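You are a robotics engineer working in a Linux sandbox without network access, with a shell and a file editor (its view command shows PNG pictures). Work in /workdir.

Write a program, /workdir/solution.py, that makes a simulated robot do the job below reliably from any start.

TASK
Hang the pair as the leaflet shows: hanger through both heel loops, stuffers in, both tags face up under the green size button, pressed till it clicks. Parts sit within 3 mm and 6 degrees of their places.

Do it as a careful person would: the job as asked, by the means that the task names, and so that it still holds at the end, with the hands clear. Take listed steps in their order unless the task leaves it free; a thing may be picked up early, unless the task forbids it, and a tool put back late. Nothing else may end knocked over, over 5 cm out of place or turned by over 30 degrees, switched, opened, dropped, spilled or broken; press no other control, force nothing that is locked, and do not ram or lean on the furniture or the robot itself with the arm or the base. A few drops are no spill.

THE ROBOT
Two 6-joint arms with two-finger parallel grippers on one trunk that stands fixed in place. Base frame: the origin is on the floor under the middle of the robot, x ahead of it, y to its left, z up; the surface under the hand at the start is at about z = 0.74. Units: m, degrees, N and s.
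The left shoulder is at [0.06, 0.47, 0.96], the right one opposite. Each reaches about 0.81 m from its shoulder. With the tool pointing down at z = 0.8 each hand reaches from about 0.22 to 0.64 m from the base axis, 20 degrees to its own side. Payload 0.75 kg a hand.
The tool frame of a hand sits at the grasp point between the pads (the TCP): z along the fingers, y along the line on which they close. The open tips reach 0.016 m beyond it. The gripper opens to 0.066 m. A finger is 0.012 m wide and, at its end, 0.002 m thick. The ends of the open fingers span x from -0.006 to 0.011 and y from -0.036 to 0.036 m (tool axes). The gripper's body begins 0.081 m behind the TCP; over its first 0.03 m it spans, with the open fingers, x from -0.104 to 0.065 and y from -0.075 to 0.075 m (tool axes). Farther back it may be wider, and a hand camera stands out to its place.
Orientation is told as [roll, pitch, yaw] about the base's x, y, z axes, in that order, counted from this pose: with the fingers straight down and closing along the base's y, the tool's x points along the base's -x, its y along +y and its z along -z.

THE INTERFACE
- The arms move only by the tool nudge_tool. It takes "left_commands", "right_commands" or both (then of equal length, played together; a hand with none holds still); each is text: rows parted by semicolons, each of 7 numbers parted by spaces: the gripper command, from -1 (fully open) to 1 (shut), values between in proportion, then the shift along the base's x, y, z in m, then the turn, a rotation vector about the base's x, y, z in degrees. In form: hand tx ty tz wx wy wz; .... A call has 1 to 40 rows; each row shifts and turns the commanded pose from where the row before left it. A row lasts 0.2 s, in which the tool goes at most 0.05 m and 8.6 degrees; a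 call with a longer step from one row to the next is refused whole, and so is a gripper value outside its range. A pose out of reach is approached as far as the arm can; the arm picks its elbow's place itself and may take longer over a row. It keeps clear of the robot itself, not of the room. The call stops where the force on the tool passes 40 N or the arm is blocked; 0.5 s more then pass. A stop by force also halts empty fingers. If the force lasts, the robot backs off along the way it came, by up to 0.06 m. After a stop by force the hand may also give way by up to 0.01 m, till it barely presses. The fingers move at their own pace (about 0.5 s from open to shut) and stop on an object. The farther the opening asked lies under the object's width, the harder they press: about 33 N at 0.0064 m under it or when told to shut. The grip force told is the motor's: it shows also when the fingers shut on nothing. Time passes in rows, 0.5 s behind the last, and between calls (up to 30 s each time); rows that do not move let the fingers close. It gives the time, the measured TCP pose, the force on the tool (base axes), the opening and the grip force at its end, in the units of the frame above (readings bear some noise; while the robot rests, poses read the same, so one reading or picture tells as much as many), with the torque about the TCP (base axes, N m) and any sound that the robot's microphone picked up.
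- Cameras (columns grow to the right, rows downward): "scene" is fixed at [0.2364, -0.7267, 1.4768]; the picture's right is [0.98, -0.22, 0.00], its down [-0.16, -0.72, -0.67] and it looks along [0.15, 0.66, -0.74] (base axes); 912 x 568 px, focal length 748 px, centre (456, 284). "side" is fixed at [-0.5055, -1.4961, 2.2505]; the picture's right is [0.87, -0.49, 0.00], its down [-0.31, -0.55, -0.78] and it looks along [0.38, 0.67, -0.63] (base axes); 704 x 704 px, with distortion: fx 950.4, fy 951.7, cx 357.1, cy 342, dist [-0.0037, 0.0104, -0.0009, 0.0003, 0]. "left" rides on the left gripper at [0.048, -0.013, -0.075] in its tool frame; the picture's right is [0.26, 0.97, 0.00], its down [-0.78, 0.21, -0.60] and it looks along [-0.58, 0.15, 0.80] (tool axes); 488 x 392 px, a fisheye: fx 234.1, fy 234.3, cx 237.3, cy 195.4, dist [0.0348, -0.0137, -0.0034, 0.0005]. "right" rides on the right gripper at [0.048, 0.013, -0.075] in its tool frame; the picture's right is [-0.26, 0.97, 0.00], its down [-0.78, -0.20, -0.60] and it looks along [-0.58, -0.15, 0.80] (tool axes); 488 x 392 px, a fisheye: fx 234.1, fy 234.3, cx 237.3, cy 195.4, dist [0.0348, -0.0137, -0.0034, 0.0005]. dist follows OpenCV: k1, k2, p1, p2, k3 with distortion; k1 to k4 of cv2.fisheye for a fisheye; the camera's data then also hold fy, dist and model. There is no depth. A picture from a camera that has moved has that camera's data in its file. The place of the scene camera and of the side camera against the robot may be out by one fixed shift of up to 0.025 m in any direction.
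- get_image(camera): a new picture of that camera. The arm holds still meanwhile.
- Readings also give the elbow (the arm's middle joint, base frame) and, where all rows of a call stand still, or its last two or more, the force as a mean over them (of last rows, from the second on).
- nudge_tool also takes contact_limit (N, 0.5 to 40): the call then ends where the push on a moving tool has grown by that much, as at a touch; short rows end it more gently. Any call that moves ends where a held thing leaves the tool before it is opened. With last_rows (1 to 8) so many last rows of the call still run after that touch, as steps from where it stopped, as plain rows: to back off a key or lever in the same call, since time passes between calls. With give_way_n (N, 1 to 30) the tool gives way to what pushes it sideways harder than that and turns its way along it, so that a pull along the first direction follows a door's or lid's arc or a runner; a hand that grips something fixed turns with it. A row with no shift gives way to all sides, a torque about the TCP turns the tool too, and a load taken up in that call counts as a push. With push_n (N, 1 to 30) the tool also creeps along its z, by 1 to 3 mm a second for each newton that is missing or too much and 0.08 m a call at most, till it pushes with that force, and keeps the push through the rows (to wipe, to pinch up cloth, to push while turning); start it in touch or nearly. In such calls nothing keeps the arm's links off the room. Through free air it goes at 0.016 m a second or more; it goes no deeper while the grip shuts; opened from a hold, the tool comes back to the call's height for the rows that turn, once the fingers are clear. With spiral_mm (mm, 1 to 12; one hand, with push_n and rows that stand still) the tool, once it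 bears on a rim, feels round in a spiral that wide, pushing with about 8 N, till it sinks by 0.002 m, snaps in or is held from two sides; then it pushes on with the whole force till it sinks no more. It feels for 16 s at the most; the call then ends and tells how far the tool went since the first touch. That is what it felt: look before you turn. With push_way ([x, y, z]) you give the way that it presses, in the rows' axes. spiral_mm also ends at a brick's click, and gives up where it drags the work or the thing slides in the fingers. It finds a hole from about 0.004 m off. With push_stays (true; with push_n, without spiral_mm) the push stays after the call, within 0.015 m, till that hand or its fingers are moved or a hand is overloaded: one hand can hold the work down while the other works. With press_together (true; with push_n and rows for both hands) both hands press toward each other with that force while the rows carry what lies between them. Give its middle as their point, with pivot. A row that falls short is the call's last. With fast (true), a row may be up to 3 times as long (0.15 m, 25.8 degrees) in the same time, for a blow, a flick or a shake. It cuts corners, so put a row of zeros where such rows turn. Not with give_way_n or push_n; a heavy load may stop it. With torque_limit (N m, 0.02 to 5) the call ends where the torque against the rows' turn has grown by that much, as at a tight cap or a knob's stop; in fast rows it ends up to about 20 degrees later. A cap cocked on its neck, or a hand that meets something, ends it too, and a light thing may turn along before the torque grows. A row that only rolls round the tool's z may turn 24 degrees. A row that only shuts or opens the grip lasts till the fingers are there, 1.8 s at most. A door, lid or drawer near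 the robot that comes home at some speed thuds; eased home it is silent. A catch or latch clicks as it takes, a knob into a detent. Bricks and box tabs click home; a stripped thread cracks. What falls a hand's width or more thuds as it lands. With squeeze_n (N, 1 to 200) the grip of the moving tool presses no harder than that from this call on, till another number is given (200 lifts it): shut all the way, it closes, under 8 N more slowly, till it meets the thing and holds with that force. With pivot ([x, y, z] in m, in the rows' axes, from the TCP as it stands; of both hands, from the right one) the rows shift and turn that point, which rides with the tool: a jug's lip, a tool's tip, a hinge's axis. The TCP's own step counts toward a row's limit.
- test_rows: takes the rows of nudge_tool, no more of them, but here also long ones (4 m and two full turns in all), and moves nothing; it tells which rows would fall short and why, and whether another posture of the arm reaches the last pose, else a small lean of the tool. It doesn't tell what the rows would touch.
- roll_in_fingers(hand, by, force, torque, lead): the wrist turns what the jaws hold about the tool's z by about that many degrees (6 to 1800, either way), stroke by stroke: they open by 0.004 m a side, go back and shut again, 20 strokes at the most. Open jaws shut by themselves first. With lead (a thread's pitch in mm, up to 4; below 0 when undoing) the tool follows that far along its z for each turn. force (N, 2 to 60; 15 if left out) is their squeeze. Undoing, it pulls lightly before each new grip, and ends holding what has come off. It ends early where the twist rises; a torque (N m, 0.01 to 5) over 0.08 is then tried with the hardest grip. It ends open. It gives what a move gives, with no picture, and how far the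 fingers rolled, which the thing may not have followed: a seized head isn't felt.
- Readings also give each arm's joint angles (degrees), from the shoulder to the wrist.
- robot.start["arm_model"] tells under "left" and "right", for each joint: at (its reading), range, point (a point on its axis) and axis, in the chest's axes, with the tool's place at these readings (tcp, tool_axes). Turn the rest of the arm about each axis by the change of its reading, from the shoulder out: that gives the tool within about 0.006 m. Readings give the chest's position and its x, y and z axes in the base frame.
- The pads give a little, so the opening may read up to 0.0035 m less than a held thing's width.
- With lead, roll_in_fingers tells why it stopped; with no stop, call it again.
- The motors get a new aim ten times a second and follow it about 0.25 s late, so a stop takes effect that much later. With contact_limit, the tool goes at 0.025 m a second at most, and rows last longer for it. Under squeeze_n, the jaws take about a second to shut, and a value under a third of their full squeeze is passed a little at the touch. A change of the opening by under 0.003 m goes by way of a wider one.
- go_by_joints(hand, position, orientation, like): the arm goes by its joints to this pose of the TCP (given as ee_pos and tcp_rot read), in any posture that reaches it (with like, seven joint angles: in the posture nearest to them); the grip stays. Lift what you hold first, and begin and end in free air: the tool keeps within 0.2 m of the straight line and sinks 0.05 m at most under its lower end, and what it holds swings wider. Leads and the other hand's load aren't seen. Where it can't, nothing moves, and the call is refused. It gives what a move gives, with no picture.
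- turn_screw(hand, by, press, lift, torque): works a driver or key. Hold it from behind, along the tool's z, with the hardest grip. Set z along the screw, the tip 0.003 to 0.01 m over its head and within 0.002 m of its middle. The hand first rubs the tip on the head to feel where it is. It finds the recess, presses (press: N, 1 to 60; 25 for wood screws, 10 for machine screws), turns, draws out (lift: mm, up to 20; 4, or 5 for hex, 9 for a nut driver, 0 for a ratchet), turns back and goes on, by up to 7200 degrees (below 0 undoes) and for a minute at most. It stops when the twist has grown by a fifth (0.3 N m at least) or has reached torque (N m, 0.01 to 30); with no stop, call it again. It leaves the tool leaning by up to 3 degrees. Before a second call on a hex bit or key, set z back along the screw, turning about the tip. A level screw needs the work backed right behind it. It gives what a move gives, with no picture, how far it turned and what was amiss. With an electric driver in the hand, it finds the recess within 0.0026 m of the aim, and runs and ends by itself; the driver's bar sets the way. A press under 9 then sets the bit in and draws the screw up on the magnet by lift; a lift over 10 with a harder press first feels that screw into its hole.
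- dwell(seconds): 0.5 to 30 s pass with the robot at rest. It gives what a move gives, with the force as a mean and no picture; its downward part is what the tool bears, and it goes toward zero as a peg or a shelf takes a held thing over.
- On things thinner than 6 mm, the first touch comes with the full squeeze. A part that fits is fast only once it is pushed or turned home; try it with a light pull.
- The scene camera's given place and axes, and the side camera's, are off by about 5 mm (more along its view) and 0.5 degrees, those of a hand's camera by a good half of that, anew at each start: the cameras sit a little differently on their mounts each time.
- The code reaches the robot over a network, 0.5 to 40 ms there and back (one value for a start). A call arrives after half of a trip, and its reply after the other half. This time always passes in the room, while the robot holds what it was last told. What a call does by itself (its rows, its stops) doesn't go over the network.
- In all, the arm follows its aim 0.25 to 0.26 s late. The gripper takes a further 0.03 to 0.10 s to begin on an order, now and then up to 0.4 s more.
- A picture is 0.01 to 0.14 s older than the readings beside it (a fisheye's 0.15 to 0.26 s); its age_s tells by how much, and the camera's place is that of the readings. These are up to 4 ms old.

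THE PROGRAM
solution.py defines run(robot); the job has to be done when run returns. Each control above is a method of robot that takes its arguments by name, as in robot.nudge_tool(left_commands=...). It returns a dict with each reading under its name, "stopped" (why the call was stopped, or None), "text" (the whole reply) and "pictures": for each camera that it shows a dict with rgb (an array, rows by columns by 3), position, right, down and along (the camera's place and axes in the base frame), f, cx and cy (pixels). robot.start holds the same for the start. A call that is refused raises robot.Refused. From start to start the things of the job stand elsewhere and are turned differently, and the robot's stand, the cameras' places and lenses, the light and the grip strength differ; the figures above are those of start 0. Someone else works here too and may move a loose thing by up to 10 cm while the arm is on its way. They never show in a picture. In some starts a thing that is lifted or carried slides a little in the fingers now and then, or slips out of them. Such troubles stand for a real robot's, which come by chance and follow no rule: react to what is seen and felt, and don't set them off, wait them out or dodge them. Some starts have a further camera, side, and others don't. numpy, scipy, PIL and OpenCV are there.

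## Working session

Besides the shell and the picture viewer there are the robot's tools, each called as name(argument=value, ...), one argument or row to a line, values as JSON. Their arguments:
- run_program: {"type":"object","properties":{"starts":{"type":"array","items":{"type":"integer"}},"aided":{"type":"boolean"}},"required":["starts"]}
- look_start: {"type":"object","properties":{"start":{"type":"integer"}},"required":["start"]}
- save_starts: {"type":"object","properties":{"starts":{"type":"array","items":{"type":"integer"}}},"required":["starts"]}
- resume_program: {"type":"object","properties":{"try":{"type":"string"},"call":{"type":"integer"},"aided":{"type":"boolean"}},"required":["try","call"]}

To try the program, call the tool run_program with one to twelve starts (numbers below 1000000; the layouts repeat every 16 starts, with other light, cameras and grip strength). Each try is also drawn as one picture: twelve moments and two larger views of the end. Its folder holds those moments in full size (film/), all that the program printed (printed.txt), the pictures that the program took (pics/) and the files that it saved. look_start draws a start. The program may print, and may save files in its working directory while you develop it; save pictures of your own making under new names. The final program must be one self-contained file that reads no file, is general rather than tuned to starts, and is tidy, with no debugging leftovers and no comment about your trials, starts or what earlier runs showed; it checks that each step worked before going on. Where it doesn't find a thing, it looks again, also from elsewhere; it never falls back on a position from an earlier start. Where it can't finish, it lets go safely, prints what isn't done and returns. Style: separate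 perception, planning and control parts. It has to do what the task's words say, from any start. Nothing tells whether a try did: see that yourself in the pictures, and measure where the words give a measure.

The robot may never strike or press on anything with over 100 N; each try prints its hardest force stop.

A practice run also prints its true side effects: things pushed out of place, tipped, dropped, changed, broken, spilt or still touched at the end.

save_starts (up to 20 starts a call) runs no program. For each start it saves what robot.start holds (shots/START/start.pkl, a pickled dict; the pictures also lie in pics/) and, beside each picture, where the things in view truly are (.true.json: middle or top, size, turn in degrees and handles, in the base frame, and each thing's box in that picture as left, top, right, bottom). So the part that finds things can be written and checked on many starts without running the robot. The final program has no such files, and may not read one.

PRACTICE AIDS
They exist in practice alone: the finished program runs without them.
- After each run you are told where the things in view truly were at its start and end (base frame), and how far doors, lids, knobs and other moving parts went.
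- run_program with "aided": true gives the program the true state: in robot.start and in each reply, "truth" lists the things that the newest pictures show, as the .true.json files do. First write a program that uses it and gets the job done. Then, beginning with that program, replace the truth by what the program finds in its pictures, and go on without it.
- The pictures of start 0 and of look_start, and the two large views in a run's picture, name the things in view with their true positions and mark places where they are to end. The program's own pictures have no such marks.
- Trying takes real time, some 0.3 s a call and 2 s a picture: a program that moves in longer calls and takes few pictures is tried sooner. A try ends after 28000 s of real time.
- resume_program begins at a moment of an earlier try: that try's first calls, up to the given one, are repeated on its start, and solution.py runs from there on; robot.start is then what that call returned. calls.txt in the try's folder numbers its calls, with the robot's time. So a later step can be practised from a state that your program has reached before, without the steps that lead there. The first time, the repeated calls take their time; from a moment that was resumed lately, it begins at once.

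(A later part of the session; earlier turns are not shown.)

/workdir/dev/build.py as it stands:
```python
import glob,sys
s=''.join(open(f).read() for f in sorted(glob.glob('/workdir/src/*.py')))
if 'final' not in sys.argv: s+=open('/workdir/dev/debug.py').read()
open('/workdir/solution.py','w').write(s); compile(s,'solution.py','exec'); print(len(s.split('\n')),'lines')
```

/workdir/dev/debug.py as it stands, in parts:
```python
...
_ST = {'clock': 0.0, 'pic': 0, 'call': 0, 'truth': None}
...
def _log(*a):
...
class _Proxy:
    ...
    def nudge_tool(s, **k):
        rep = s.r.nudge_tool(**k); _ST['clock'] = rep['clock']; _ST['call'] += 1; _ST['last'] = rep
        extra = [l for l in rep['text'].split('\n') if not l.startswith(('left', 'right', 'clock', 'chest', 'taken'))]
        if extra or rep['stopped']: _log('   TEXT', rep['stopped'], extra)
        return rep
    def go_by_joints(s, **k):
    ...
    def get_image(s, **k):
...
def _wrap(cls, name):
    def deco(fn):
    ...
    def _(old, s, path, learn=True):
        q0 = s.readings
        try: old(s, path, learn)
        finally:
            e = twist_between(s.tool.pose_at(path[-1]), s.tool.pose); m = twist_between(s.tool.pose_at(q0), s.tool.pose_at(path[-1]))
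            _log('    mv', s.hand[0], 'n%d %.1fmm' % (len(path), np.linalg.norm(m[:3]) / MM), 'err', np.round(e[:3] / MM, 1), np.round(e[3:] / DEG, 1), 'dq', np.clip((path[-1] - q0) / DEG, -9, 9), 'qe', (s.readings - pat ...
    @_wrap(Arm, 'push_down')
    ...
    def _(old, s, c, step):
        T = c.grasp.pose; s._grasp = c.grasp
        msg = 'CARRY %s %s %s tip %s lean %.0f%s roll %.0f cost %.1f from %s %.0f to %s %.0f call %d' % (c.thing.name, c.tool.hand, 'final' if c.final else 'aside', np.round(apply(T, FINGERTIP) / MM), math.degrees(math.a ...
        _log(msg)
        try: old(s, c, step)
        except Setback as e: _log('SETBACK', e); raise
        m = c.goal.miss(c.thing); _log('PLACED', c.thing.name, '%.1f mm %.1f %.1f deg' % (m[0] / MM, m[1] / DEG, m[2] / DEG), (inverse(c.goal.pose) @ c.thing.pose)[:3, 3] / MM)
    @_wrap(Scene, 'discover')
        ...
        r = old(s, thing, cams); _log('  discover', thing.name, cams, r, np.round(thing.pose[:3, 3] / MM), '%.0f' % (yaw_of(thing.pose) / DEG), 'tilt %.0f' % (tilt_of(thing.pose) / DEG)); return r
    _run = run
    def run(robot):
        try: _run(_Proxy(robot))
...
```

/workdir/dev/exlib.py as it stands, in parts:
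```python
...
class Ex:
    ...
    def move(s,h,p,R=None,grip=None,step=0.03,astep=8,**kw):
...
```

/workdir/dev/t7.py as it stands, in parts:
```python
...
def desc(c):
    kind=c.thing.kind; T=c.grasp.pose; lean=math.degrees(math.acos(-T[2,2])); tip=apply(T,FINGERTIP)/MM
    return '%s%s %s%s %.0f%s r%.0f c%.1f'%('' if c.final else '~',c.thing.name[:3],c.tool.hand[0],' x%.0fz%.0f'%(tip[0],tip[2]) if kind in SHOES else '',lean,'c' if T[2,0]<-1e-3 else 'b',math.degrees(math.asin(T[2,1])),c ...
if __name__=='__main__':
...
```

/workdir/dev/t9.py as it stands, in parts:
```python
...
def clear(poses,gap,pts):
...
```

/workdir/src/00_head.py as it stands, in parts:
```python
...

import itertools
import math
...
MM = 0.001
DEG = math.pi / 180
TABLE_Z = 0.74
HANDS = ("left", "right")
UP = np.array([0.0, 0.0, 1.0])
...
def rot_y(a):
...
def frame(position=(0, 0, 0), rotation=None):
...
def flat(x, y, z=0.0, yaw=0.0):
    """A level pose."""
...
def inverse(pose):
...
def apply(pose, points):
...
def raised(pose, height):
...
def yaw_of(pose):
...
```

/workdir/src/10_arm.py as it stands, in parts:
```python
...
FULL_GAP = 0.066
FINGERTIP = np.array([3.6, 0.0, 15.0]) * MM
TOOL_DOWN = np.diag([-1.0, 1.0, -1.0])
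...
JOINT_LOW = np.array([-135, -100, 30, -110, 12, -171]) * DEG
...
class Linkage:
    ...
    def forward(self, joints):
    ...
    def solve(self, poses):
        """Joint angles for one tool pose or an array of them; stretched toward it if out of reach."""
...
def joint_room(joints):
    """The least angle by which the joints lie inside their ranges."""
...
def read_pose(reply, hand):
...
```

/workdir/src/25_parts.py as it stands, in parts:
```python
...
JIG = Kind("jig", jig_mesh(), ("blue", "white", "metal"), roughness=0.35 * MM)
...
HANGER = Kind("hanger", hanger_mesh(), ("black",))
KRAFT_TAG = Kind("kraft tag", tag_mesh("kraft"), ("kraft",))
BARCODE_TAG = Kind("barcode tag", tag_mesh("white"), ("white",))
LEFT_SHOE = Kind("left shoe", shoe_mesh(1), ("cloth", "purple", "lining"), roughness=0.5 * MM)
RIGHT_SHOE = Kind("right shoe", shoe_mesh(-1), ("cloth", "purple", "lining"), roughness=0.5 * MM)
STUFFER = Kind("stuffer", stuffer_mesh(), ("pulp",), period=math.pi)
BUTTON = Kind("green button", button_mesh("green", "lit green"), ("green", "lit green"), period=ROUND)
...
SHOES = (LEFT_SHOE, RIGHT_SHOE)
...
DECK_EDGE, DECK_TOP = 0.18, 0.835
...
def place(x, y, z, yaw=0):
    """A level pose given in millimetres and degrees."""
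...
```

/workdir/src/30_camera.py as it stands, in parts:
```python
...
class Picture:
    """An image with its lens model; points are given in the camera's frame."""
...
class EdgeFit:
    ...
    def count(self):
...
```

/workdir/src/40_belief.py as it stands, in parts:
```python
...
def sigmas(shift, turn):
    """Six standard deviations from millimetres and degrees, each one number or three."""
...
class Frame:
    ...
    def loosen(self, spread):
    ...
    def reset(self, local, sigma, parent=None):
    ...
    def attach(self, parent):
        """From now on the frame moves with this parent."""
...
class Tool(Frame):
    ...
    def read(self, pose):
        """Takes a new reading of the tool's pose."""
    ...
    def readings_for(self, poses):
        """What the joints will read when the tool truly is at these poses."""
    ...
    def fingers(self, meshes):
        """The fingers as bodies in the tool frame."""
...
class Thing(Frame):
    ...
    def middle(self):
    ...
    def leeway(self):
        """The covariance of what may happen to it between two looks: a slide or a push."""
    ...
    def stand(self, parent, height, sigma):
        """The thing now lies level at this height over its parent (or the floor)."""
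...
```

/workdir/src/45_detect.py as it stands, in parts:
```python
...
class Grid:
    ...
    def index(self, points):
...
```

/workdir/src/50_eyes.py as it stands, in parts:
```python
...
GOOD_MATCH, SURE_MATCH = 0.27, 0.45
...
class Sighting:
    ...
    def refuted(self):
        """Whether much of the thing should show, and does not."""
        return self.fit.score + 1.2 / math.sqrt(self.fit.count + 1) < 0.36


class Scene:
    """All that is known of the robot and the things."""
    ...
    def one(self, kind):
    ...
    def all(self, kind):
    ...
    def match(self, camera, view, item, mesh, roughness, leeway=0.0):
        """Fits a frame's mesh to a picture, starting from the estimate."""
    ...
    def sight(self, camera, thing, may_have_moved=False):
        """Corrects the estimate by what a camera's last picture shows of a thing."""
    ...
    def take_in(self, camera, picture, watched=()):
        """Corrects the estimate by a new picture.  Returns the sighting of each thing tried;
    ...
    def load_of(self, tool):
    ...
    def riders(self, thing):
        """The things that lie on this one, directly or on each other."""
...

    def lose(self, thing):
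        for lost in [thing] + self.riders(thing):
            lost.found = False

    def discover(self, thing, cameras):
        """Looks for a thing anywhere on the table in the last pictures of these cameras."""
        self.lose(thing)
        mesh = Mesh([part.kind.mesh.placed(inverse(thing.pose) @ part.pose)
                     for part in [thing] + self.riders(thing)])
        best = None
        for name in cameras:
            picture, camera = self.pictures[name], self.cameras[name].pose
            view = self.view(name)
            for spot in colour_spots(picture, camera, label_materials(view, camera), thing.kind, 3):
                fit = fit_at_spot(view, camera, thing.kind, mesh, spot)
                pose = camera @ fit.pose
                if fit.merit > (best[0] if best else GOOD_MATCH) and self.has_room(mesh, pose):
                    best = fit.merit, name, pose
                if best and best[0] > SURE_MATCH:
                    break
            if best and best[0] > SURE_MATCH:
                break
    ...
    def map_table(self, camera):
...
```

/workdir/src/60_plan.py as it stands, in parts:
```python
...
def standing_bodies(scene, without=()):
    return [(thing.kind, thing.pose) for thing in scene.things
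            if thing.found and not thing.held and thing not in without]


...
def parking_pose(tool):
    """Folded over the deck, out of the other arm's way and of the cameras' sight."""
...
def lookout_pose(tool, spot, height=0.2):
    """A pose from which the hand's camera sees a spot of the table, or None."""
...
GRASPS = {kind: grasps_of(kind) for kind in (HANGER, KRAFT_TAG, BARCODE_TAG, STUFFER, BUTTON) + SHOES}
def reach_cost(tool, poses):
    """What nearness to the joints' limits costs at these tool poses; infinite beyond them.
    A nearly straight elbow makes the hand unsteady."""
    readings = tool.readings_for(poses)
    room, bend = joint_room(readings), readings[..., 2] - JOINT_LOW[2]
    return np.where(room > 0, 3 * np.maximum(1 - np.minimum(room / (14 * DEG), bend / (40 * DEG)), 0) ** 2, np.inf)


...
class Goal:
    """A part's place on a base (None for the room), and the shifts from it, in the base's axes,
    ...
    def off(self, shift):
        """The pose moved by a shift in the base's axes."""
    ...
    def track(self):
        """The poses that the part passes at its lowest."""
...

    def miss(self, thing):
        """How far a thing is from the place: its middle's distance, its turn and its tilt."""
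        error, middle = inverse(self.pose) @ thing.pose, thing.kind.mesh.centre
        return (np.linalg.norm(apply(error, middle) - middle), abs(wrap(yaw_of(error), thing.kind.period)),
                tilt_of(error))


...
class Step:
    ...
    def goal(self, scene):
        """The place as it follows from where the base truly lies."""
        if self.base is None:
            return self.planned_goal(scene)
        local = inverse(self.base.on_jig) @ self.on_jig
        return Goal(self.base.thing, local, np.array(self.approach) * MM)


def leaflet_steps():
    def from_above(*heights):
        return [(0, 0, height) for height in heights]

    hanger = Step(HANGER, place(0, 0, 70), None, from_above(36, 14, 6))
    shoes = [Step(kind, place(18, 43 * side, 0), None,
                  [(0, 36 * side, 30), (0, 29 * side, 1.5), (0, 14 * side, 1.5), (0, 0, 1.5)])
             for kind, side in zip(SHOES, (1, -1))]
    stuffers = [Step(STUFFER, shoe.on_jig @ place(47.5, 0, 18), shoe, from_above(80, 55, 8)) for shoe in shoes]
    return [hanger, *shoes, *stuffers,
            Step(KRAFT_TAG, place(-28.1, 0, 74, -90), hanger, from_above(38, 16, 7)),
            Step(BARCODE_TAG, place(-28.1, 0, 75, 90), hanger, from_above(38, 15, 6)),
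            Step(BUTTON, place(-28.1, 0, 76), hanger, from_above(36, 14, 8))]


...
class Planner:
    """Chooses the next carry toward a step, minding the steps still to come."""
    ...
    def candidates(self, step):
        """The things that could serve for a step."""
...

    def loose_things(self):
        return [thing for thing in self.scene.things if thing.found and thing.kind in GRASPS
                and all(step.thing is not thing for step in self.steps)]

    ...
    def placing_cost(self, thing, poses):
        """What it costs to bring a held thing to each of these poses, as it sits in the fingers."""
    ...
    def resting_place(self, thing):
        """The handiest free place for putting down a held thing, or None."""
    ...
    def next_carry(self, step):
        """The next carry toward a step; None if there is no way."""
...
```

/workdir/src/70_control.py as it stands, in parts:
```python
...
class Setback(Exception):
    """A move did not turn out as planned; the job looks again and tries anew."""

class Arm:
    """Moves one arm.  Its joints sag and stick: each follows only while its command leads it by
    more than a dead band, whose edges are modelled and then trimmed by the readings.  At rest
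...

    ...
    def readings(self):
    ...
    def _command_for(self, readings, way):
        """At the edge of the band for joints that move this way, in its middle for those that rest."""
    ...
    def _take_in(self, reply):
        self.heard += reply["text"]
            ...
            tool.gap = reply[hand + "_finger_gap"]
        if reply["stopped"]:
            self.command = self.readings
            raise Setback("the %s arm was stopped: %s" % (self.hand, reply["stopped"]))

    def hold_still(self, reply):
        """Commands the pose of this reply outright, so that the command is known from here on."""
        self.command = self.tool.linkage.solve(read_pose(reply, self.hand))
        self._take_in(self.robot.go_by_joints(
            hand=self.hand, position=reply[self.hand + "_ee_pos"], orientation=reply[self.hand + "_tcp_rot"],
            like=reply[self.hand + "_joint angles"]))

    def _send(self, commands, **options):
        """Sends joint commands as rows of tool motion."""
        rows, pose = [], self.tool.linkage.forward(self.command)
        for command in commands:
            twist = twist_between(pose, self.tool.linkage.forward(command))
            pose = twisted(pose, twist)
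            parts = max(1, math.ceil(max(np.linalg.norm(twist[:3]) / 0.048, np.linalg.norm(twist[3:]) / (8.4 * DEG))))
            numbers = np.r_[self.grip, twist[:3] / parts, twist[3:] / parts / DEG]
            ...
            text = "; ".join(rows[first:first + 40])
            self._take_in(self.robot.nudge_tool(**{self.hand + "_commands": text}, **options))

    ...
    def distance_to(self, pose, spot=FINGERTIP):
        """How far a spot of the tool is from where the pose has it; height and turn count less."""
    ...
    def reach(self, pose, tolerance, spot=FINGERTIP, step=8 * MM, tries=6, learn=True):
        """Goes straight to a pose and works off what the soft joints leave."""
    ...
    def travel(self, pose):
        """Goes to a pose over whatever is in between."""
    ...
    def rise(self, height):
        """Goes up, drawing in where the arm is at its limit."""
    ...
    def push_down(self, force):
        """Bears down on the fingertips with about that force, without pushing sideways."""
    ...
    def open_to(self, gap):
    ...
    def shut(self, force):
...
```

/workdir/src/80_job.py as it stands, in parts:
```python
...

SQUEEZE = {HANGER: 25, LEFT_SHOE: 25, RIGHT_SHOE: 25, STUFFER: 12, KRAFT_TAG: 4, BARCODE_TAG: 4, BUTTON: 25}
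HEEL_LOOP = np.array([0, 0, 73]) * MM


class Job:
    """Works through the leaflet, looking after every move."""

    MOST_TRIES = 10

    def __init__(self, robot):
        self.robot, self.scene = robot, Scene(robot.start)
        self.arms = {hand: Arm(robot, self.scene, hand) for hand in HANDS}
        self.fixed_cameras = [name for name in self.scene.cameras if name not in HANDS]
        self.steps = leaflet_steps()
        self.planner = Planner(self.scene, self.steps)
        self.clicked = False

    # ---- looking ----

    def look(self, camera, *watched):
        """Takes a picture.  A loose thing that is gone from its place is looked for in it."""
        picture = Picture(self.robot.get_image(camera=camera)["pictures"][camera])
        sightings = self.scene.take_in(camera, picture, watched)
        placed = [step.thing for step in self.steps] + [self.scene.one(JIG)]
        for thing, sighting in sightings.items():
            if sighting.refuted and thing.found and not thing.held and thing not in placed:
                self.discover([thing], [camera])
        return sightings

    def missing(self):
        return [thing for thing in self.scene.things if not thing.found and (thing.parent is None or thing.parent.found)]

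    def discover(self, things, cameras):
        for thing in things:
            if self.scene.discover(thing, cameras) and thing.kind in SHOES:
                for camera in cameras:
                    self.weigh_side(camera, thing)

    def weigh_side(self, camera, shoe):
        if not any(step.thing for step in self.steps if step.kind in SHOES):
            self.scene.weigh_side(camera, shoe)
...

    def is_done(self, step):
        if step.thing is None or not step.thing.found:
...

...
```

```bash
cd /workdir; python - <<'E'
import re
def sub(f,a,b,n=1):
    s=open(f).read(); assert s.count(a)>=1,(f,a); open(f,'w').write(s.replace(a,b) if n==0 else s.replace(a,b,n))
sub('src/50_eyes.py','return self.fit.score + 1.2 / math.sqrt(self.fit.count + 1) < 0.36','return not self.hidden and self.fit.score + 1.2 / math.sqrt(self.fit.count + 1) < 0.33')
sub('src/50_eyes.py','''    def lose(self, thing):
        for lost in [thing] + self.riders(thing):
            lost.found = False
''','''    def lose(self, thing):
        """The thing's pose is no longer known; what was held is taken to lie under the hand."""
        if thing.held:
            thing.reset(flat(*thing.pose[:2, 3], TABLE_Z, yaw_of(thing.pose)), np.zeros(6))
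        for lost in [thing] + self.riders(thing):
            lost.found = False

    def refind_load(self, tool):
        """Looks for a held thing that has swung about the line between the fingertips."""
        thing = self.load_of(tool)
        view, pivot, local = self.view(tool.hand, [thing]), frame(FINGERTIP), thing.local
        trials = []
        for angle in np.arange(-60, 61, 10) * DEG:
            thing.local = pivot @ frame((0, 0, 0), rot_y(angle)) @ inverse(pivot) @ local
            fit = self.match(tool.hand, view, thing, thing.kind.mesh, thing.kind.roughness, 3 * thing.leeway()).fit
            trials.append((fit.merit, inverse(tool.camera.local) is None or tool.camera.local @ fit.pose))
        merit, best = max(trials, key=lambda trial: trial[0])
        thing.local = best if merit > GOOD_MATCH else local
        thing.loosen(thing.leeway() * (merit > GOOD_MATCH))
        return merit > GOOD_MATCH and self.sight(tool.hand, thing).good
''')
sub('src/50_eyes.py','inverse(tool.camera.local) is None or ','')
sub('src/60_plan.py','''    return [(thing.kind, thing.pose) for thing in scene.things
            if thing.found and not thing.held and thing not in without]''','''    """The things that stand about; a lost one counts where it was last seen."""
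    return [(thing.kind, thing.pose) for thing in scene.things if not thing.held and thing not in without]''')
sub('src/60_plan.py','''    room, bend = joint_room(readings), readings[..., 2] - JOINT_LOW[2]
    return np.where(room > 0, 3 * np.maximum(1 - np.minimum(room / (14 * DEG), bend / (40 * DEG)), 0) ** 2, np.inf)''','''    room, bend = joint_room(readings), readings[..., 2] - JOINT_LOW[2]
    cost = 3 * np.maximum(1 - room / (14 * DEG), 0) ** 2 + 7 * np.maximum(1 - bend / (50 * DEG), 0) ** 2
    return np.where(room > 0, cost, np.inf)''')
sub('src/60_plan.py','from_above(36, 14, 6))\n    shoes','from_above(36, 14))\n    shoes')
sub('src/60_plan.py','place(47.5, 0, 18), shoe, from_above(80, 55, 8))','place(47.5, 0, 22.5), shoe, from_above(76, 56, 8))')
sub('src/60_plan.py','from_above(38, 16, 7)','from_above(38, 17)')
sub('src/60_plan.py','from_above(38, 15, 6)','from_above(38, 16)')
sub('src/60_plan.py','from_above(36, 14, 8)','from_above(36, 15)')
sub('src/60_plan.py','''        local = inverse(self.base.on_jig) @ self.on_jig
        return Goal(self.base.thing, local, np.array(self.approach) * MM)''','''        base, local = self.base.thing, inverse(self.base.on_jig) @ self.on_jig
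        if base.kind is HANGER:
            local = local @ flat(0, 0, 0, -yaw_of(inverse(scene.one(JIG).pose) @ base.pose))
        return Goal(base, local, np.array(self.approach) * MM)''')
sub('src/60_plan.py','''        """The place as it follows from where the base truly lies."""''','''        """The place as it follows from where the base truly lies.  The hanger has play on its
        pins; the tags keep square to the jig."""''')
sub('src/60_plan.py','''    def miss(self, thing):''','''    def shifts_left(self, thing):
        """The shifts that a thing has yet to pass; fewer if it already is on the way in."""
        offset = apply(self.local, (inverse(self.pose) @ thing.pose)[:3, 3]) - self.local[:3, 3]
        entry = self.approach[1]
        aside = offset - entry * np.clip(offset @ entry / (entry @ entry), 0, 1)
        if self.base is None or np.linalg.norm(aside) > 8 * MM or max(self.miss(thing)[1:]) > 25 * DEG:
            return self.approach
        return self.approach[-1:] if np.linalg.norm(offset) < 8 * MM else self.approach[1:]

    def miss(self, thing):''')
sub('src/70_control.py','''class Arm:''','''class Slip(Setback):
    """A held part is no longer where it should be in the fingers."""


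class Arm:''')
sub('src/70_control.py','''        if reply["stopped"]:
            self.command = self.readings
            raise Setback("the %s arm was stopped: %s" % (self.hand, reply["stopped"]))

    def hold_still(self, reply):
        """Commands the pose of this reply outright, so that the command is known from here on."""
        self.command = self.tool.linkage.solve(read_pose(reply, self.hand))
        self._take_in(self.robot.go_by_joints(
            hand=self.hand, position=reply[self.hand + "_ee_pos"], orientation=reply[self.hand + "_tcp_rot"],
            like=reply[self.hand + "_joint angles"]))
''','''        if reply["stopped"]:
            self.command = self.readings
            raise Setback("the %s arm was stopped: %s" % (self.hand, reply["stopped"]))

    def _call(self, control, **arguments):
        try:
            self._take_in(control(**arguments))
        except self.robot.Refused as refusal:
            raise Setback("the %s arm refused a move: %s" % (self.hand, refusal))

    def hold_still(self):
        """Commands the present pose outright, so that the command is known from here on."""
        self.command = self._command_for(self.readings, 0)
        pose = self.tool.linkage.forward(self.command)
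        angles = Rotation.from_matrix(pose[:3, :3] @ TOOL_DOWN).as_euler("xyz", degrees=True)
        self._call(self.robot.go_by_joints, hand=self.hand, position=pose[:3, 3].tolist(),
                   orientation=angles.tolist(), like=np.insert(self.command / DEG, 2, 0).tolist())
''')
sub('src/70_control.py','''self._take_in(self.robot.nudge_tool(**{self.hand + "_commands": text}, **options))''','''self._call(self.robot.nudge_tool, **{self.hand + "_commands": text}, **options)''')
s=open('src/80_job.py').read()
head=s[:s.index('SQUEEZE =')]
open('src/80_job.py','w').write(head+'''SQUEEZE = {HANGER: 25, LEFT_SHOE: 25, RIGHT_SHOE: 25, STUFFER: 12, KRAFT_TAG: 4, BARCODE_TAG: 4, BUTTON: 25}
HEEL_LOOP = np.array([0, 0, 73]) * MM
EMPTY_GAP = 2.5 * MM


class Job:
    """Works through the leaflet, looking after every move."""

    MOST_TRIES = 9

    def __init__(self, robot):
        self.robot, self.scene = robot, Scene(robot.start)
        self.arms = {hand: Arm(robot, self.scene, hand) for hand in HANDS}
        self.fixed_cameras = [name for name in self.scene.cameras if name not in HANDS]
        self.steps = leaflet_steps()
        self.planner = Planner(self.scene, self.steps)
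        self.clicked = False

    # ---- looking ----

    def look(self, camera, *watched):
        picture = Picture(self.robot.get_image(camera=camera)["pictures"][camera])
        return self.scene.take_in(camera, picture, watched)

    def audit(self, camera, *watched):
        """Takes a picture.  A loose thing that seems gone from its place is checked with the fixed
        cameras, and looked for anew unless they show it there."""
        sightings = self.look(camera, *watched)
        doubted = [thing for thing, sighting in sightings.items() if self.planner.is_loose(thing)
                   and (sighting.refuted or thing in watched and not sighting.good and not sighting.hidden)]
        others = [other for other in self.fixed_cameras if other != camera]
        for other in others:
            second = self.look(other) if doubted else {}
            doubted = [thing for thing in doubted if thing not in second or not second[thing].good]
        self.discover(doubted, others + [camera])
        return sightings

    def missing(self):
        return [thing for thing in self.scene.things if not thing.found and (thing.parent is None or thing.parent.found)]

    def discover(self, things, cameras):
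        for thing in things:
            if self.scene.discover(thing, cameras) and thing.kind in SHOES:
                for camera in cameras:
                    self.weigh_side(camera, thing)

    def weigh_side(self, camera, shoe):
        if not any(step.thing for step in self.steps if step.kind in SHOES):
            self.scene.weigh_side(camera, shoe)

    def survey(self):
        cameras = self.fixed_cameras + list(HANDS)
        for camera in cameras:
            self.scene.take_in(camera, Picture(self.robot.start["pictures"][camera]))
        self.discover(self.missing(), cameras)
        for camera in cameras:
            self.scene.map_table(camera)
        for arm in self.arms.values():
            arm.hold_still()
        self.look_round()
        for camera in self.fixed_cameras:
            self.scene.map_table(camera)

    def look_round(self):
        """Clears the fixed cameras' view and looks in their pictures for what is missing."""
        for arm in self.arms.values():
            self.park(arm)
        for camera in self.fixed_cameras:
            self.look(camera)
        self.discover(self.missing(), self.fixed_cameras)

    def search(self, thing):
        """Looks for a thing from ever more places, first where it was last seen."""
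        last = thing.middle[:2]
        spots = [np.array([x, y]) for x in (0.3, 0.55) for y in (0.0, -0.3, 0.3, -0.55, 0.55)]
        self.look_round()
        for spot in [last] + sorted(spots, key=lambda spot: np.linalg.norm(spot - last)):
            arm = self.arms["left" if spot[1] > 0 else "right"]
            pose = lookout_pose(arm.tool, spot)
            if not thing.found and pose is not None and spot[0] > DECK_EDGE:
                self.give_way_to(arm)
                arm.travel(pose)
                self.look(arm.hand)
                self.discover(self.missing(), [arm.hand])
        if not thing.found:
            raise Setback("the %s is nowhere to be seen" % thing.name)

    # ---- moving ----

    def is_parked(self, arm):
        return arm.distance_to(parking_pose(arm.tool)) < 0.04

    def park(self, arm):
        if not self.is_parked(arm):
            arm.travel(parking_pose(arm.tool))

    def give_way_to(self, arm):
        for other in self.arms.values():
            if other is not arm:
                self.park(other)

    def steer(self, arm, aim, tolerance, check, spot=FINGERTIP):
        """Moves and looks in turns until the tool is at the pose that aim() gives."""
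        for patience in (1, 1.15, 1.3, 1.6, 2, 2.5):
            arm.reach(aim(), 0.8 * patience * tolerance, spot)
            check()
            if arm.distance_to(aim(), spot) < patience * tolerance:
                return
        raise Setback("the %s hand does not get to its place" % arm.hand)

    # ---- picking ----

    def pick(self, arm, thing, grasp):
        kind, planned = thing.kind, {other: other.pose for other in self.scene.things if other.found}

        def aim(height):
            return lambda: raised(thing.pose @ grasp.pose, height)

        def check():
            self.audit(arm.hand, thing)
            for other, pose in planned.items():
                distance, turn, tilt = Goal(None, pose).miss(other)
                if not other.found or distance > 0.02 or max(turn, tilt) > 15 * DEG:
                    raise Setback("the %s has moved" % other.name)

        above = apply(thing.pose, kind.hull)[:, 2].max() - apply(thing.pose @ grasp.pose, FINGERTIP)[2]
        arm.grip = 1 - 2 * grasp.opening / FULL_GAP
        arm.travel(aim(above + 0.04)())
        thing.loosen(0.2 * thing.leeway() * (thing.parent is None))
        check()
        if kind in SHOES:
            self.weigh_side(arm.hand, thing)
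            if thing.kind is not kind:
                raise Setback("this is the other shoe")
        self.steer(arm, aim(min(above, 0.022) + 8 * MM), 1.8 * MM, check)
        self.steer(arm, aim(0), 1.2 * MM, check)
        arm.shut(SQUEEZE[kind])
        if abs(arm.tool.gap - grasp.width + 1.5 * MM) > 2.6 * MM + 0.08 * grasp.width:
            arm.open_to(grasp.opening)
            raise Setback("the grip on the %s is amiss" % thing.name)
        thing.attach(arm.tool)
        thing.loosen(0.1 * thing.leeway())
        self.check_load(arm, thing)

    def check_load(self, arm, thing):
        """Measures how the part now sits in the fingers."""
        thing.loosen(0.003 * thing.leeway())
        if arm.tool.gap < EMPTY_GAP or not (self.look(arm.hand, thing)[thing].good or self.scene.refind_load(arm.tool)):
            raise Slip("the %s has slipped" % thing.name)

    # ---- placing ----

    def bring(self, arm, thing, goal, check):
        """Leads a held part in by its approach and down to its place."""
        spot = apply(thing.local, HEEL_LOOP * (thing.kind in SHOES))
        tolerance = (1.0 if goal.base and thing.kind not in SHOES + (STUFFER,) else 1.5) * MM

        def aim(shift):
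            return lambda: goal.off(shift) @ inverse(thing.local)

        shifts = goal.shifts_left(thing)
        if len(shifts) == len(goal.approach):
            arm.rise(0.025)
            check()
            arm.travel(aim(shifts[0])())
            check()
            if not np.isfinite(self.planner.placing_cost(thing, goal.track()).max()):
                raise Slip("the %s sits too crooked in the fingers" % thing.name)
            shifts = shifts[1:]
        for shift in shifts:
            self.steer(arm, aim(shift), tolerance, check, spot)
        spot = apply(thing.local, thing.kind.mesh.centre) if thing.kind in SHOES else spot
        arm.reach(aim(-0.7 * MM * UP)(), 0.9 * MM, spot, tries=3, learn=False)
        check()

    def put(self, arm, thing, goal):
        """Brings a part to its place, anew until it sits well."""
        for allowed in np.array([1.6, 1.8, 2.1, 2.5, 3.0]) * MM * (1 if goal.base else 2):
            try:
                self.bring(arm, thing, goal, lambda: self.check_load(arm, thing))
                if thing.kind is BUTTON and goal.base:
                    if self.press(arm, thing, goal):
                        return
                elif goal.miss(thing)[0] < allowed:
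                    return
            except Slip:
                raise
            except Setback:
                arm.shut(SQUEEZE[thing.kind])
                self.check_load(arm, thing)
        raise Setback("the %s does not go home" % thing.name)

    def press(self, arm, thing, goal):
        """Presses the button that sits on the stud, ever harder until it clicks."""
        offset = (inverse(goal.pose) @ thing.pose)[:3, 3]
        for force in range(5, 36, 5) if offset[2] < 9 * MM else ():
            if "click" not in arm.heard:
                arm.push_down(force)
        self.clicked = "click" in arm.heard
        arm.push_down(0)
        self.check_load(arm, thing)
        return self.clicked

    def let_go(self, arm, thing, goal, opening):
        arm.open_to(opening)
        thing.stand(goal.base, goal.local[2, 3], sigmas((0.7, 0.7, 0.4), (0.5, 0.5, 1)))
        arm.rise(apply(thing.pose, thing.kind.hull)[:, 2].max() - apply(arm.tool.pose, FINGERTIP)[2] + 0.02)
        sighting = self.look(arm.hand, thing)[thing]
        if not sighting.good and not sighting.hidden:
            self.scene.lose(thing)
            raise Setback("the %s did not stay in its place" % thing.name)

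    def carry_out(self, carry, step):
        arm, thing, goal = self.arms[carry.tool.hand], carry.thing, carry.goal
        self.give_way_to(arm)
        self.pick(arm, thing, carry.grasp)
        step.thing, arm.heard = None, ""
        if goal.base and goal.base.kind is not JIG:
            goal.base.loosen(np.diag(sigmas((0.4, 0.4, 0.1), (0.1, 0.1, 1.2)) ** 2))
        self.put(arm, thing, goal)
        step.thing = thing if carry.final else None
        self.let_go(arm, thing, goal, carry.grasp.opening)

    # ---- setbacks ----

    def unload(self, arm, thing, step):
        """Sets down what a hand still holds: where it is, if it stands on the table or in its
        place, and else on a free place."""
        arm.shut(SQUEEZE[thing.kind])
        opening = min(FULL_GAP, arm.tool.gap + 0.012)
        if arm.tool.gap < EMPTY_GAP:
            self.scene.lose(thing)
            return arm.open_to(FULL_GAP / 2)
        if thing.kind is step.kind and step.goal(self.scene).miss(thing)[0] < 5 * MM:
            step.thing = thing
            return self.let_go(arm, thing, step.goal(self.scene), opening)
        goal = Goal(None, flat(*thing.pose[:2, 3], TABLE_Z, yaw_of(thing.pose)))
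        if goal.miss(thing)[0] > 4 * MM:
            goal = self.planner.resting_place(thing) or goal
            self.bring(arm, thing, goal, lambda: self.look(arm.hand, thing))
        self.let_go(arm, thing, goal, opening)

    def recover(self, step):
        """Gets the hands empty and clear."""
        for arm in self.arms.values():
            for _ in range(4):
                try:
                    load = self.scene.load_of(arm.tool)
                    if load:
                        self.unload(arm, load, step)
                    if not self.is_parked(arm):
                        arm.rise(0.04)
                    break
                except Setback:
                    arm.hold_still()

    # ---- the steps ----

    def is_done(self, step, strict=False):
        if step.thing is None or not step.thing.found:
            return False
        distance, turn, tilt = step.goal(self.scene).miss(step.thing)
        if step.kind is BUTTON:
            return self.clicked
        return distance < (2.2 if strict else 2.8) * MM and max(turn, tilt) < (4.5 if strict else 5.5) * DEG

    def advance(self, step):
        """Makes one carry toward a step."""
        self.audit("scene")
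        for thing in [self.scene.one(JIG)] + self.planner.candidates(step):
            if not thing.found:
                self.search(thing)
        carry = self.planner.next_carry(step)
        if carry is None:
            raise Setback("no hand can bring the %s" % step.kind.name)
        self.carry_out(carry, step)

    def work(self):
        """Always turns to the first step that is not done, until none is left or one will not go."""
        tries = collections.Counter()
        while True:
            step = next((step for step in self.steps if not self.is_done(step)), None)
            if step is None or tries[step] == self.MOST_TRIES:
                return
            tries[step] += 1
            try:
                self.advance(step)
            except Setback:
                self.recover(step)

    def do(self):
        self.survey()
        self.work()
        self.look_round()
        undone = [step.kind.name for step in self.steps if not self.is_done(step)]
        print("Not done: " + ", ".join(undone) if undone else "The pair is hung.")


def run(robot):
    Job(robot).do()
''')
sub('src/60_plan.py','''    def loose_things(self):
        return [thing for thing in self.scene.things if thing.found and thing.kind in GRASPS
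                and all(step.thing is not thing for step in self.steps)]''','''    def is_loose(self, thing):
        return not thing.held and thing.kind is not JIG and all(step.thing is not thing for step in self.steps)

    def loose_things(self):
        return [thing for thing in self.scene.things if thing.found and thing.kind in GRASPS and self.is_loose(thing)]''')
sub('src/00_head.py','import itertools','import collections\nimport itertools')
sub('dev/debug.py',"'F', _ST['last']","'el %.0f' % (s.readings[2] / DEG), 'F', _ST['last']")
sub('dev/debug.py',"""extra = [l for l in rep['text'].split('\\n') if not l.startswith(('left', 'right', 'clock', 'chest', 'taken'))]""","""extra = [l[:160] for l in rep['text'].split('\\n') if l and not l.startswith(('left', 'right', 'clock', 'chest', 'taken'))]""")
sub('dev/debug.py',"    _run = run\n","""    @_wrap(Job, 'bring')
    def _(old, s, arm, thing, goal, check):
        try: old(s, arm, thing, goal, check)
        except Setback as e: _log('  BRINGFAIL', e); raise
        m = goal.miss(thing); _log('  brought', thing.name, '%.1f mm %.1f %.1f deg' % (m[0] / MM, m[1] / DEG, m[2] / DEG), (inverse(goal.pose) @ thing.pose)[:3, 3] / MM, 'el %.0f' % (arm.readings[2] / DEG))
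    @_wrap(Job, 'advance')
    def _(old, s, step):
        try: old(s, step)
        except Setback as e: _log('SETBACK', step.kind.name, ':', e); raise
    @_wrap(Job, 'unload')
    def _(old, s, arm, thing, step):
        _log('UNLOAD', thing.name)
        try: old(s, arm, thing, step)
        except Setback as e: _log('UNLOADFAIL', e); raise
    @_wrap(Scene, 'refind_load')
    def _(old, s, tool):
        r = old(s, tool); _log('  REFIND', r); return r
    _run = run
""")
sub('dev/debug.py',"""        try: old(s, c, step)
        except Setback as e: _log('SETBACK', e); raise
""","""        old(s, c, step)
""")
E
head -20 src/00_head.py; cat dev/t8.py | head -30; python dev/build.py
```

```text
"""Hang a pair of trainers on a studded hanger, as the leaflet shows.

The file has four parts: models (arm, parts), perception (edge fitting into one Gaussian
estimate of arms, cameras and things), planning (grasps, relays, paths) and control (moves,
visual servoing, the steps of the job).  Lengths are in metres and angles in radians, except
in the shapes of the parts (millimetres) and where a name or comment says degrees.
"""
import os

os.environ.setdefault("OMP_NUM_THREADS", "1")
os.environ.setdefault("OPENBLAS_NUM_THREADS", "1")

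import collections
import itertools
import math
from dataclasses import dataclass, field

import cv2
import numpy as np
from scipy.spatial.transform import Rotation
from tl import *
import t5
def prep(n):
    sc=loadscene(n); T=truth(n)
    sh=[t for t in sc.things if t.kind in SHOES]
    for s in sh:
        t=min([t for t in T if t['name']==NAME[s.name]],key=lambda t:np.linalg.norm(tpose(t)[:3,3]-s.pose[:3,3])); k=t5.side_of(t,T)
        if k is not None: s.kind=LEFT_SHOE if k.name=='left shoe' else RIGHT_SHOE; o=sh[sh[0] is s]; o.kind=RIGHT_SHOE if s.kind is LEFT_SHOE else LEFT_SHOE
    return sc
if __name__=='__main__':
  for n in map(int,sys.argv[1:]):
    sc=prep(n); J=sc.one(JIG); print(n,'jig',J.pose[:3,3]/MM)
    sc.one(HANGER).reset(place(0,0,70),sigmas(1,1),J)
    for kind,s in ((LEFT_SHOE,1),(RIGHT_SHOE,-1)):
        th=sc.one(kind); g=Goal(J,place(18,43*s,0),np.array([0,.028*s,0]))
        ob=obstacles_without(sc,[th]); gob=obstacles_without(sc,[t for t in sc.things if t.parent is None and t.kind not in (JIG,REST)])
        print('  ',kind.name,th.pose[:2,3]/MM,'%.0f'%(yaw_of(th.pose)/DEG))
        G=GRASPS[kind]; P=np.array([x.pose for x in G])
        for h,tool in sc.tools.items():
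            r1=np.isfinite(reach_cost(tool,th.pose@P)); c1=np.isfinite(standing_cost(tool,kind,[th.pose],ob))
            r2=np.all([np.isfinite(reach_cost(tool,p@P)) for p in g.track()],0); c2=np.isfinite(standing_cost(tool,kind,g.track(),gob))
            print('     ',h,'pick reach',r1.sum(),'clear',c1.sum(),'goal reach',r2.sum(),'clear',c2.sum(),'of',len(G), 'best goal cost %.1f'%(standing_cost(tool,kind,g.track(),gob)+[x.cost for x in G]).min())
        th.reset(g.local,sigmas(1,1),J)
2369 lines
```

```bash
cd /workdir; python - <<'E'
def sub(f,a,b,n=1):
    s=open(f).read(); assert s.count(a)>=1,(f,a); open(f,'w').write(s.replace(a,b,n))
sub('src/80_job.py','''        if step.thing is None or not step.thing.found:
            return False
        distance, turn, tilt = step.goal(self.scene).miss(step.thing)
        if step.kind is BUTTON:
            return self.clicked
        return distance < (2.2 if strict else 2.8) * MM and max(turn, tilt) < (4.5 if strict else 5.5) * DEG
''','''        if step.thing is None or not step.thing.found or step.base and step.base.thing is None:
            return False
        distance, turn, tilt = step.goal(self.scene).miss(step.thing)
        return self.clicked if step.kind is BUTTON else distance < 2.7 * MM and max(turn, tilt) < 5 * DEG
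''')
sub('src/80_job.py','def is_done(self, step, strict=False):','def is_done(self, step):')
sub('dev/t7.py',"r%.0f c%.1f'%(","r%.0f e%.0f/%.0f c%.1f'%(")
sub('dev/t7.py',"math.degrees(math.asin(T[2,1])),c.cost)","math.degrees(math.asin(T[2,1])),c.tool.readings_for(c.thing.pose@T)[2]/DEG,c.tool.readings_for(c.goal.pose@T)[2]/DEG,c.cost)")
E
python dev/build.py; cd dev; (nice python t7.py $(seq 0 15) > /tmp/t7.txt 2>&1 &)
```

```text
2367 lines
```

run_program(
  starts=[1,3,7],
  aided=true,
)

```text
start 1: the program ran to its end; ended at 369 s after 258 calls; force stops 0; side effects: none; picture: runs/017_start1/film.png
truly, at the start (base frame, m): studded hanger middle [0.352, 0.294, 0.771], turned -81.0 degrees; kraft tag middle [0.377, 0.196, 0.763], turned -81.0 degrees; barcode tag middle [0.388, 0.132, 0.763], turned -81.0 degrees; light blue trainer middle [0.434, -0.474, 0.782], turned -94.0 degrees; pulp stuffer middle [0.261, -0.169, 0.772], turned 27.0 degrees; light blue trainer middle [0.401, -0.258, 0.782], turned -164.0 degrees; pulp stuffer middle [0.601, -0.306, 0.772], turned 46.0 degrees; green size button middle [0.263, 0.268, 0.748], turned 163.0 degrees; shoe strap middle [0.403, -0.268, 0.802], turned to -0.0 degrees (shut 0.0, open 110.0); tag rest middle [0.372, 0.231, 0.751], turned -81.0 degrees; yellow size button middle [0.47, 0.22, 0.748], turned -90.0 degrees; shoe strap middle [0.443, -0.474, 0.802], turned to -0.0 degrees (shut 0.0, open 110.0); red size button middle [0.51, 0.28, 0.748], turned -90.0 degrees; leaflet middle [0.721, 0.06, 0.873], turned -74.0 degrees
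truly, at the end (base frame, m): studded hanger middle [0.356, -0.049, 0.819], turned -90.0 degrees; kraft tag middle [0.377, 0.196, 0.763], turned -81.0 degrees; barcode tag middle [0.388, 0.132, 0.763], turned -81.0 degrees; light blue trainer middle [0.479, -0.01, 0.782], turned -87.0 degrees; pulp stuffer middle [0.261, -0.169, 0.772], turned 27.0 degrees; light blue trainer middle [0.484, -0.094, 0.782], turned -89.0 degrees; pulp stuffer middle [0.446, -0.015, 0.795], turned 92.0 degrees; green size button middle [0.263, 0.268, 0.748], turned 163.0 degrees; tag rest middle [0.372, 0.231, 0.751], turned -81.0 degrees
truly, parts that move: shoe strap turns from 0 (shut) to 110 (open) degrees: -0 at the start, -0 to -0 on the way, -0 at the end; shoe strap turns from 0 (shut) to 110 (open) degrees: -0 at the start, -0 to -0 on the way, -0 at the end; shoe strap turns from 0 (shut) to 110 (open) degrees: -0 at the start, -0 to -0 on the way, -0 at the end; shoe strap turns from 0 (shut) to 110 (open) degrees: -0 at the start, -0 to -0 on the way, -0 at the end; shoe strap turns from 0 (shut) to 110 (open) degrees: -0 at the start, -0 to -0 on the way, -0 at the end; shoe strap turns from 0 (shut) to 110 (open) degrees: -0 at the start, -0 to -0 on the way, -0 at the end; shoe strap turns from 0 (shut) to 110 (open) degrees: -0 at the start, -0 to -0 on the way, -0 at the end; shoe strap turns from 0 (shut) to 110 (open) degrees: -0 at the start, -0 to -0 on the way, -0 at the end
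Not done: left shoe, stuffer, stuffer, kraft tag, barcode tag, green button

start 3: the program ran to its end; ended at 531 s after 295 calls; force stops 0; side effects: none; picture: runs/017_start3/film.png
truly, at the start (base frame, m): studded hanger middle [0.274, 0.126, 0.771], turned -76.0 degrees; kraft tag middle [0.307, 0.031, 0.763], turned -76.0 degrees; barcode tag middle [0.323, -0.032, 0.763], turned -76.0 degrees; light blue trainer middle [0.317, -0.45, 0.782], turned 141.0 degrees; pulp stuffer middle [0.258, -0.247, 0.772], turned -166.0 degrees; light blue trainer middle [0.444, -0.236, 0.782], turned -170.0 degrees; pulp stuffer middle [0.627, -0.23, 0.772], turned -171.0 degrees; green size button middle [0.513, 0.097, 0.748], turned -137.0 degrees; tag rest middle [0.299, 0.065, 0.751], turned -76.0 degrees; yellow size button middle [0.47, 0.12, 0.748], turned -90.0 degrees; shoe strap middle [0.446, -0.245, 0.802], turned to -0.0 degrees (shut 0.0, open 110.0); red size button middle [0.51, 0.18, 0.748], turned -90.0 degrees; shoe strap middle [0.311, -0.457, 0.802], turned to -0.0 degrees (shut 0.0, open 110.0)
truly, at the end (base frame, m): studded hanger middle [0.356, -0.15, 0.819], turned -91.0 degrees; kraft tag middle [0.307, 0.031, 0.763], turned -76.0 degrees; barcode tag middle [0.323, -0.032, 0.763], turned -76.0 degrees; light blue trainer middle [0.483, -0.109, 0.782], turned -89.0 degrees; pulp stuffer middle [0.45, -0.108, 0.795], turned -91.0 degrees; light blue trainer middle [0.482, -0.196, 0.782], turned -89.0 degrees; pulp stuffer middle [0.447, -0.198, 0.795], turned -89.0 degrees; green size button middle [0.513, 0.097, 0.748], turned -137.0 degrees; tag rest middle [0.299, 0.065, 0.751], turned -76.0 degrees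; shoe strap middle [0.491, -0.196, 0.802], turned to -0.0 degrees (shut 0.0, open 110.0)
truly, parts that move: shoe strap turns from 0 (shut) to 110 (open) degrees: -0 at the start, -0 to -0 on the way, -0 at the end; shoe strap turns from 0 (shut) to 110 (open) degrees: -0 at the start, -0 to -0 on the way, -0 at the end; shoe strap turns from 0 (shut) to 110 (open) degrees: -0 at the start, -0 to -0 on the way, -0 at the end; shoe strap turns from 0 (shut) to 110 (open) degrees: -0 at the start, -0 to -0 on the way, -0 at the end; shoe strap turns from 0 (shut) to 110 (open) degrees: -0 at the start, -0 to -0 on the way, -0 at the end; shoe strap turns from 0 (shut) to 110 (open) degrees: -0 at the start, -0 to -0 on the way, -0 at the end; shoe strap turns from 0 (shut) to 110 (open) degrees: -0 at the start, -0 to -0 on the way, -0 at the end; shoe strap turns from 0 (shut) to 110 (open) degrees: -0 at the start, -0 to -0 on the way, -0 at the end
Not done: left shoe, stuffer, kraft tag, barcode tag, green button

start 7: the program ran to its end; ended at 1166 s after 927 calls; force stops 0; side effects: none; picture: runs/017_start7/film.png
truly, at the start (base frame, m): studded hanger middle [0.309, 0.47, 0.771], turned -101.0 degrees; kraft tag middle [0.299, 0.37, 0.763], turned -101.0 degrees; barcode tag middle [0.287, 0.306, 0.763], turned -101.0 degrees; light blue trainer middle [0.504, -0.214, 0.782], turned -97.0 degrees; pulp stuffer middle [0.31, -0.057, 0.772], turned 23.0 degrees; light blue trainer middle [0.517, -0.04, 0.782], turned -153.0 degrees; pulp stuffer middle [0.381, -0.311, 0.772], turned -45.0 degrees; green size button middle [0.306, 0.149, 0.748], turned 10.0 degrees; shoe strap middle [0.521, -0.049, 0.802], turned to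 -0.0 degrees (shut 0.0, open 110.0); shoe strap middle [0.513, -0.215, 0.802], turned to -0.0 degrees (shut 0.0, open 110.0); yellow size button middle [0.47, 0.32, 0.748], turned -90.0 degrees; tag rest middle [0.306, 0.404, 0.751], turned -101.0 degrees; red size button middle [0.51, 0.38, 0.748], turned -90.0 degrees; leaflet middle [0.756, 0.018, 0.873], turned -81.0 degrees
truly, at the end (base frame, m): studded hanger middle [0.356, 0.048, 0.819], turned -87.0 degrees; kraft tag middle [0.299, 0.37, 0.763], turned -101.0 degrees; barcode tag middle [0.287, 0.306, 0.763], turned -101.0 degrees; light blue trainer middle [0.482, 0.094, 0.782], turned -90.0 degrees; pulp stuffer middle [0.31, -0.057, 0.772], turned 23.0 degrees; light blue trainer middle [0.481, 0.005, 0.782], turned -90.0 degrees; pulp stuffer middle [0.381, -0.311, 0.772], turned -45.0 degrees; green size button middle [0.306, 0.149, 0.748], turned 10.0 degrees; tag rest middle [0.306, 0.404, 0.751], turned -101.0 degrees
truly, parts that move: shoe strap turns from 0 (shut) to 110 (open) degrees: -0 at the start, -0 to -0 on the way, -0 at the end; shoe strap turns from 0 (shut) to 110 (open) degrees: -0 at the start, -0 to -0 on the way, -0 at the end; shoe strap turns from 0 (shut) to 110 (open) degrees: -0 at the start, -0 to -0 on the way, -0 at the end; shoe strap turns from 0 (shut) to 110 (open) degrees: -0 at the start, -0 to -0 on the way, -0 at the end; shoe strap turns from 0 (shut) to 110 (open) degrees: -0 at the start, -0 to -0 on the way, -0 at the end; shoe strap turns from 0 (shut) to 110 (open) degrees: -0 at the start, -0 to -0 on the way, -0 at the end; shoe strap turns from 0 (shut) to 110 (open) degrees: -0 at the start, -0 to -0 on the way, -0 at the end; shoe strap turns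 from 0 (shut) to 110 (open) degrees: -0 at the start, -0 to -0 on the way, -0 at the end
Not done: stuffer, stuffer, kraft tag, barcode tag, green button
```

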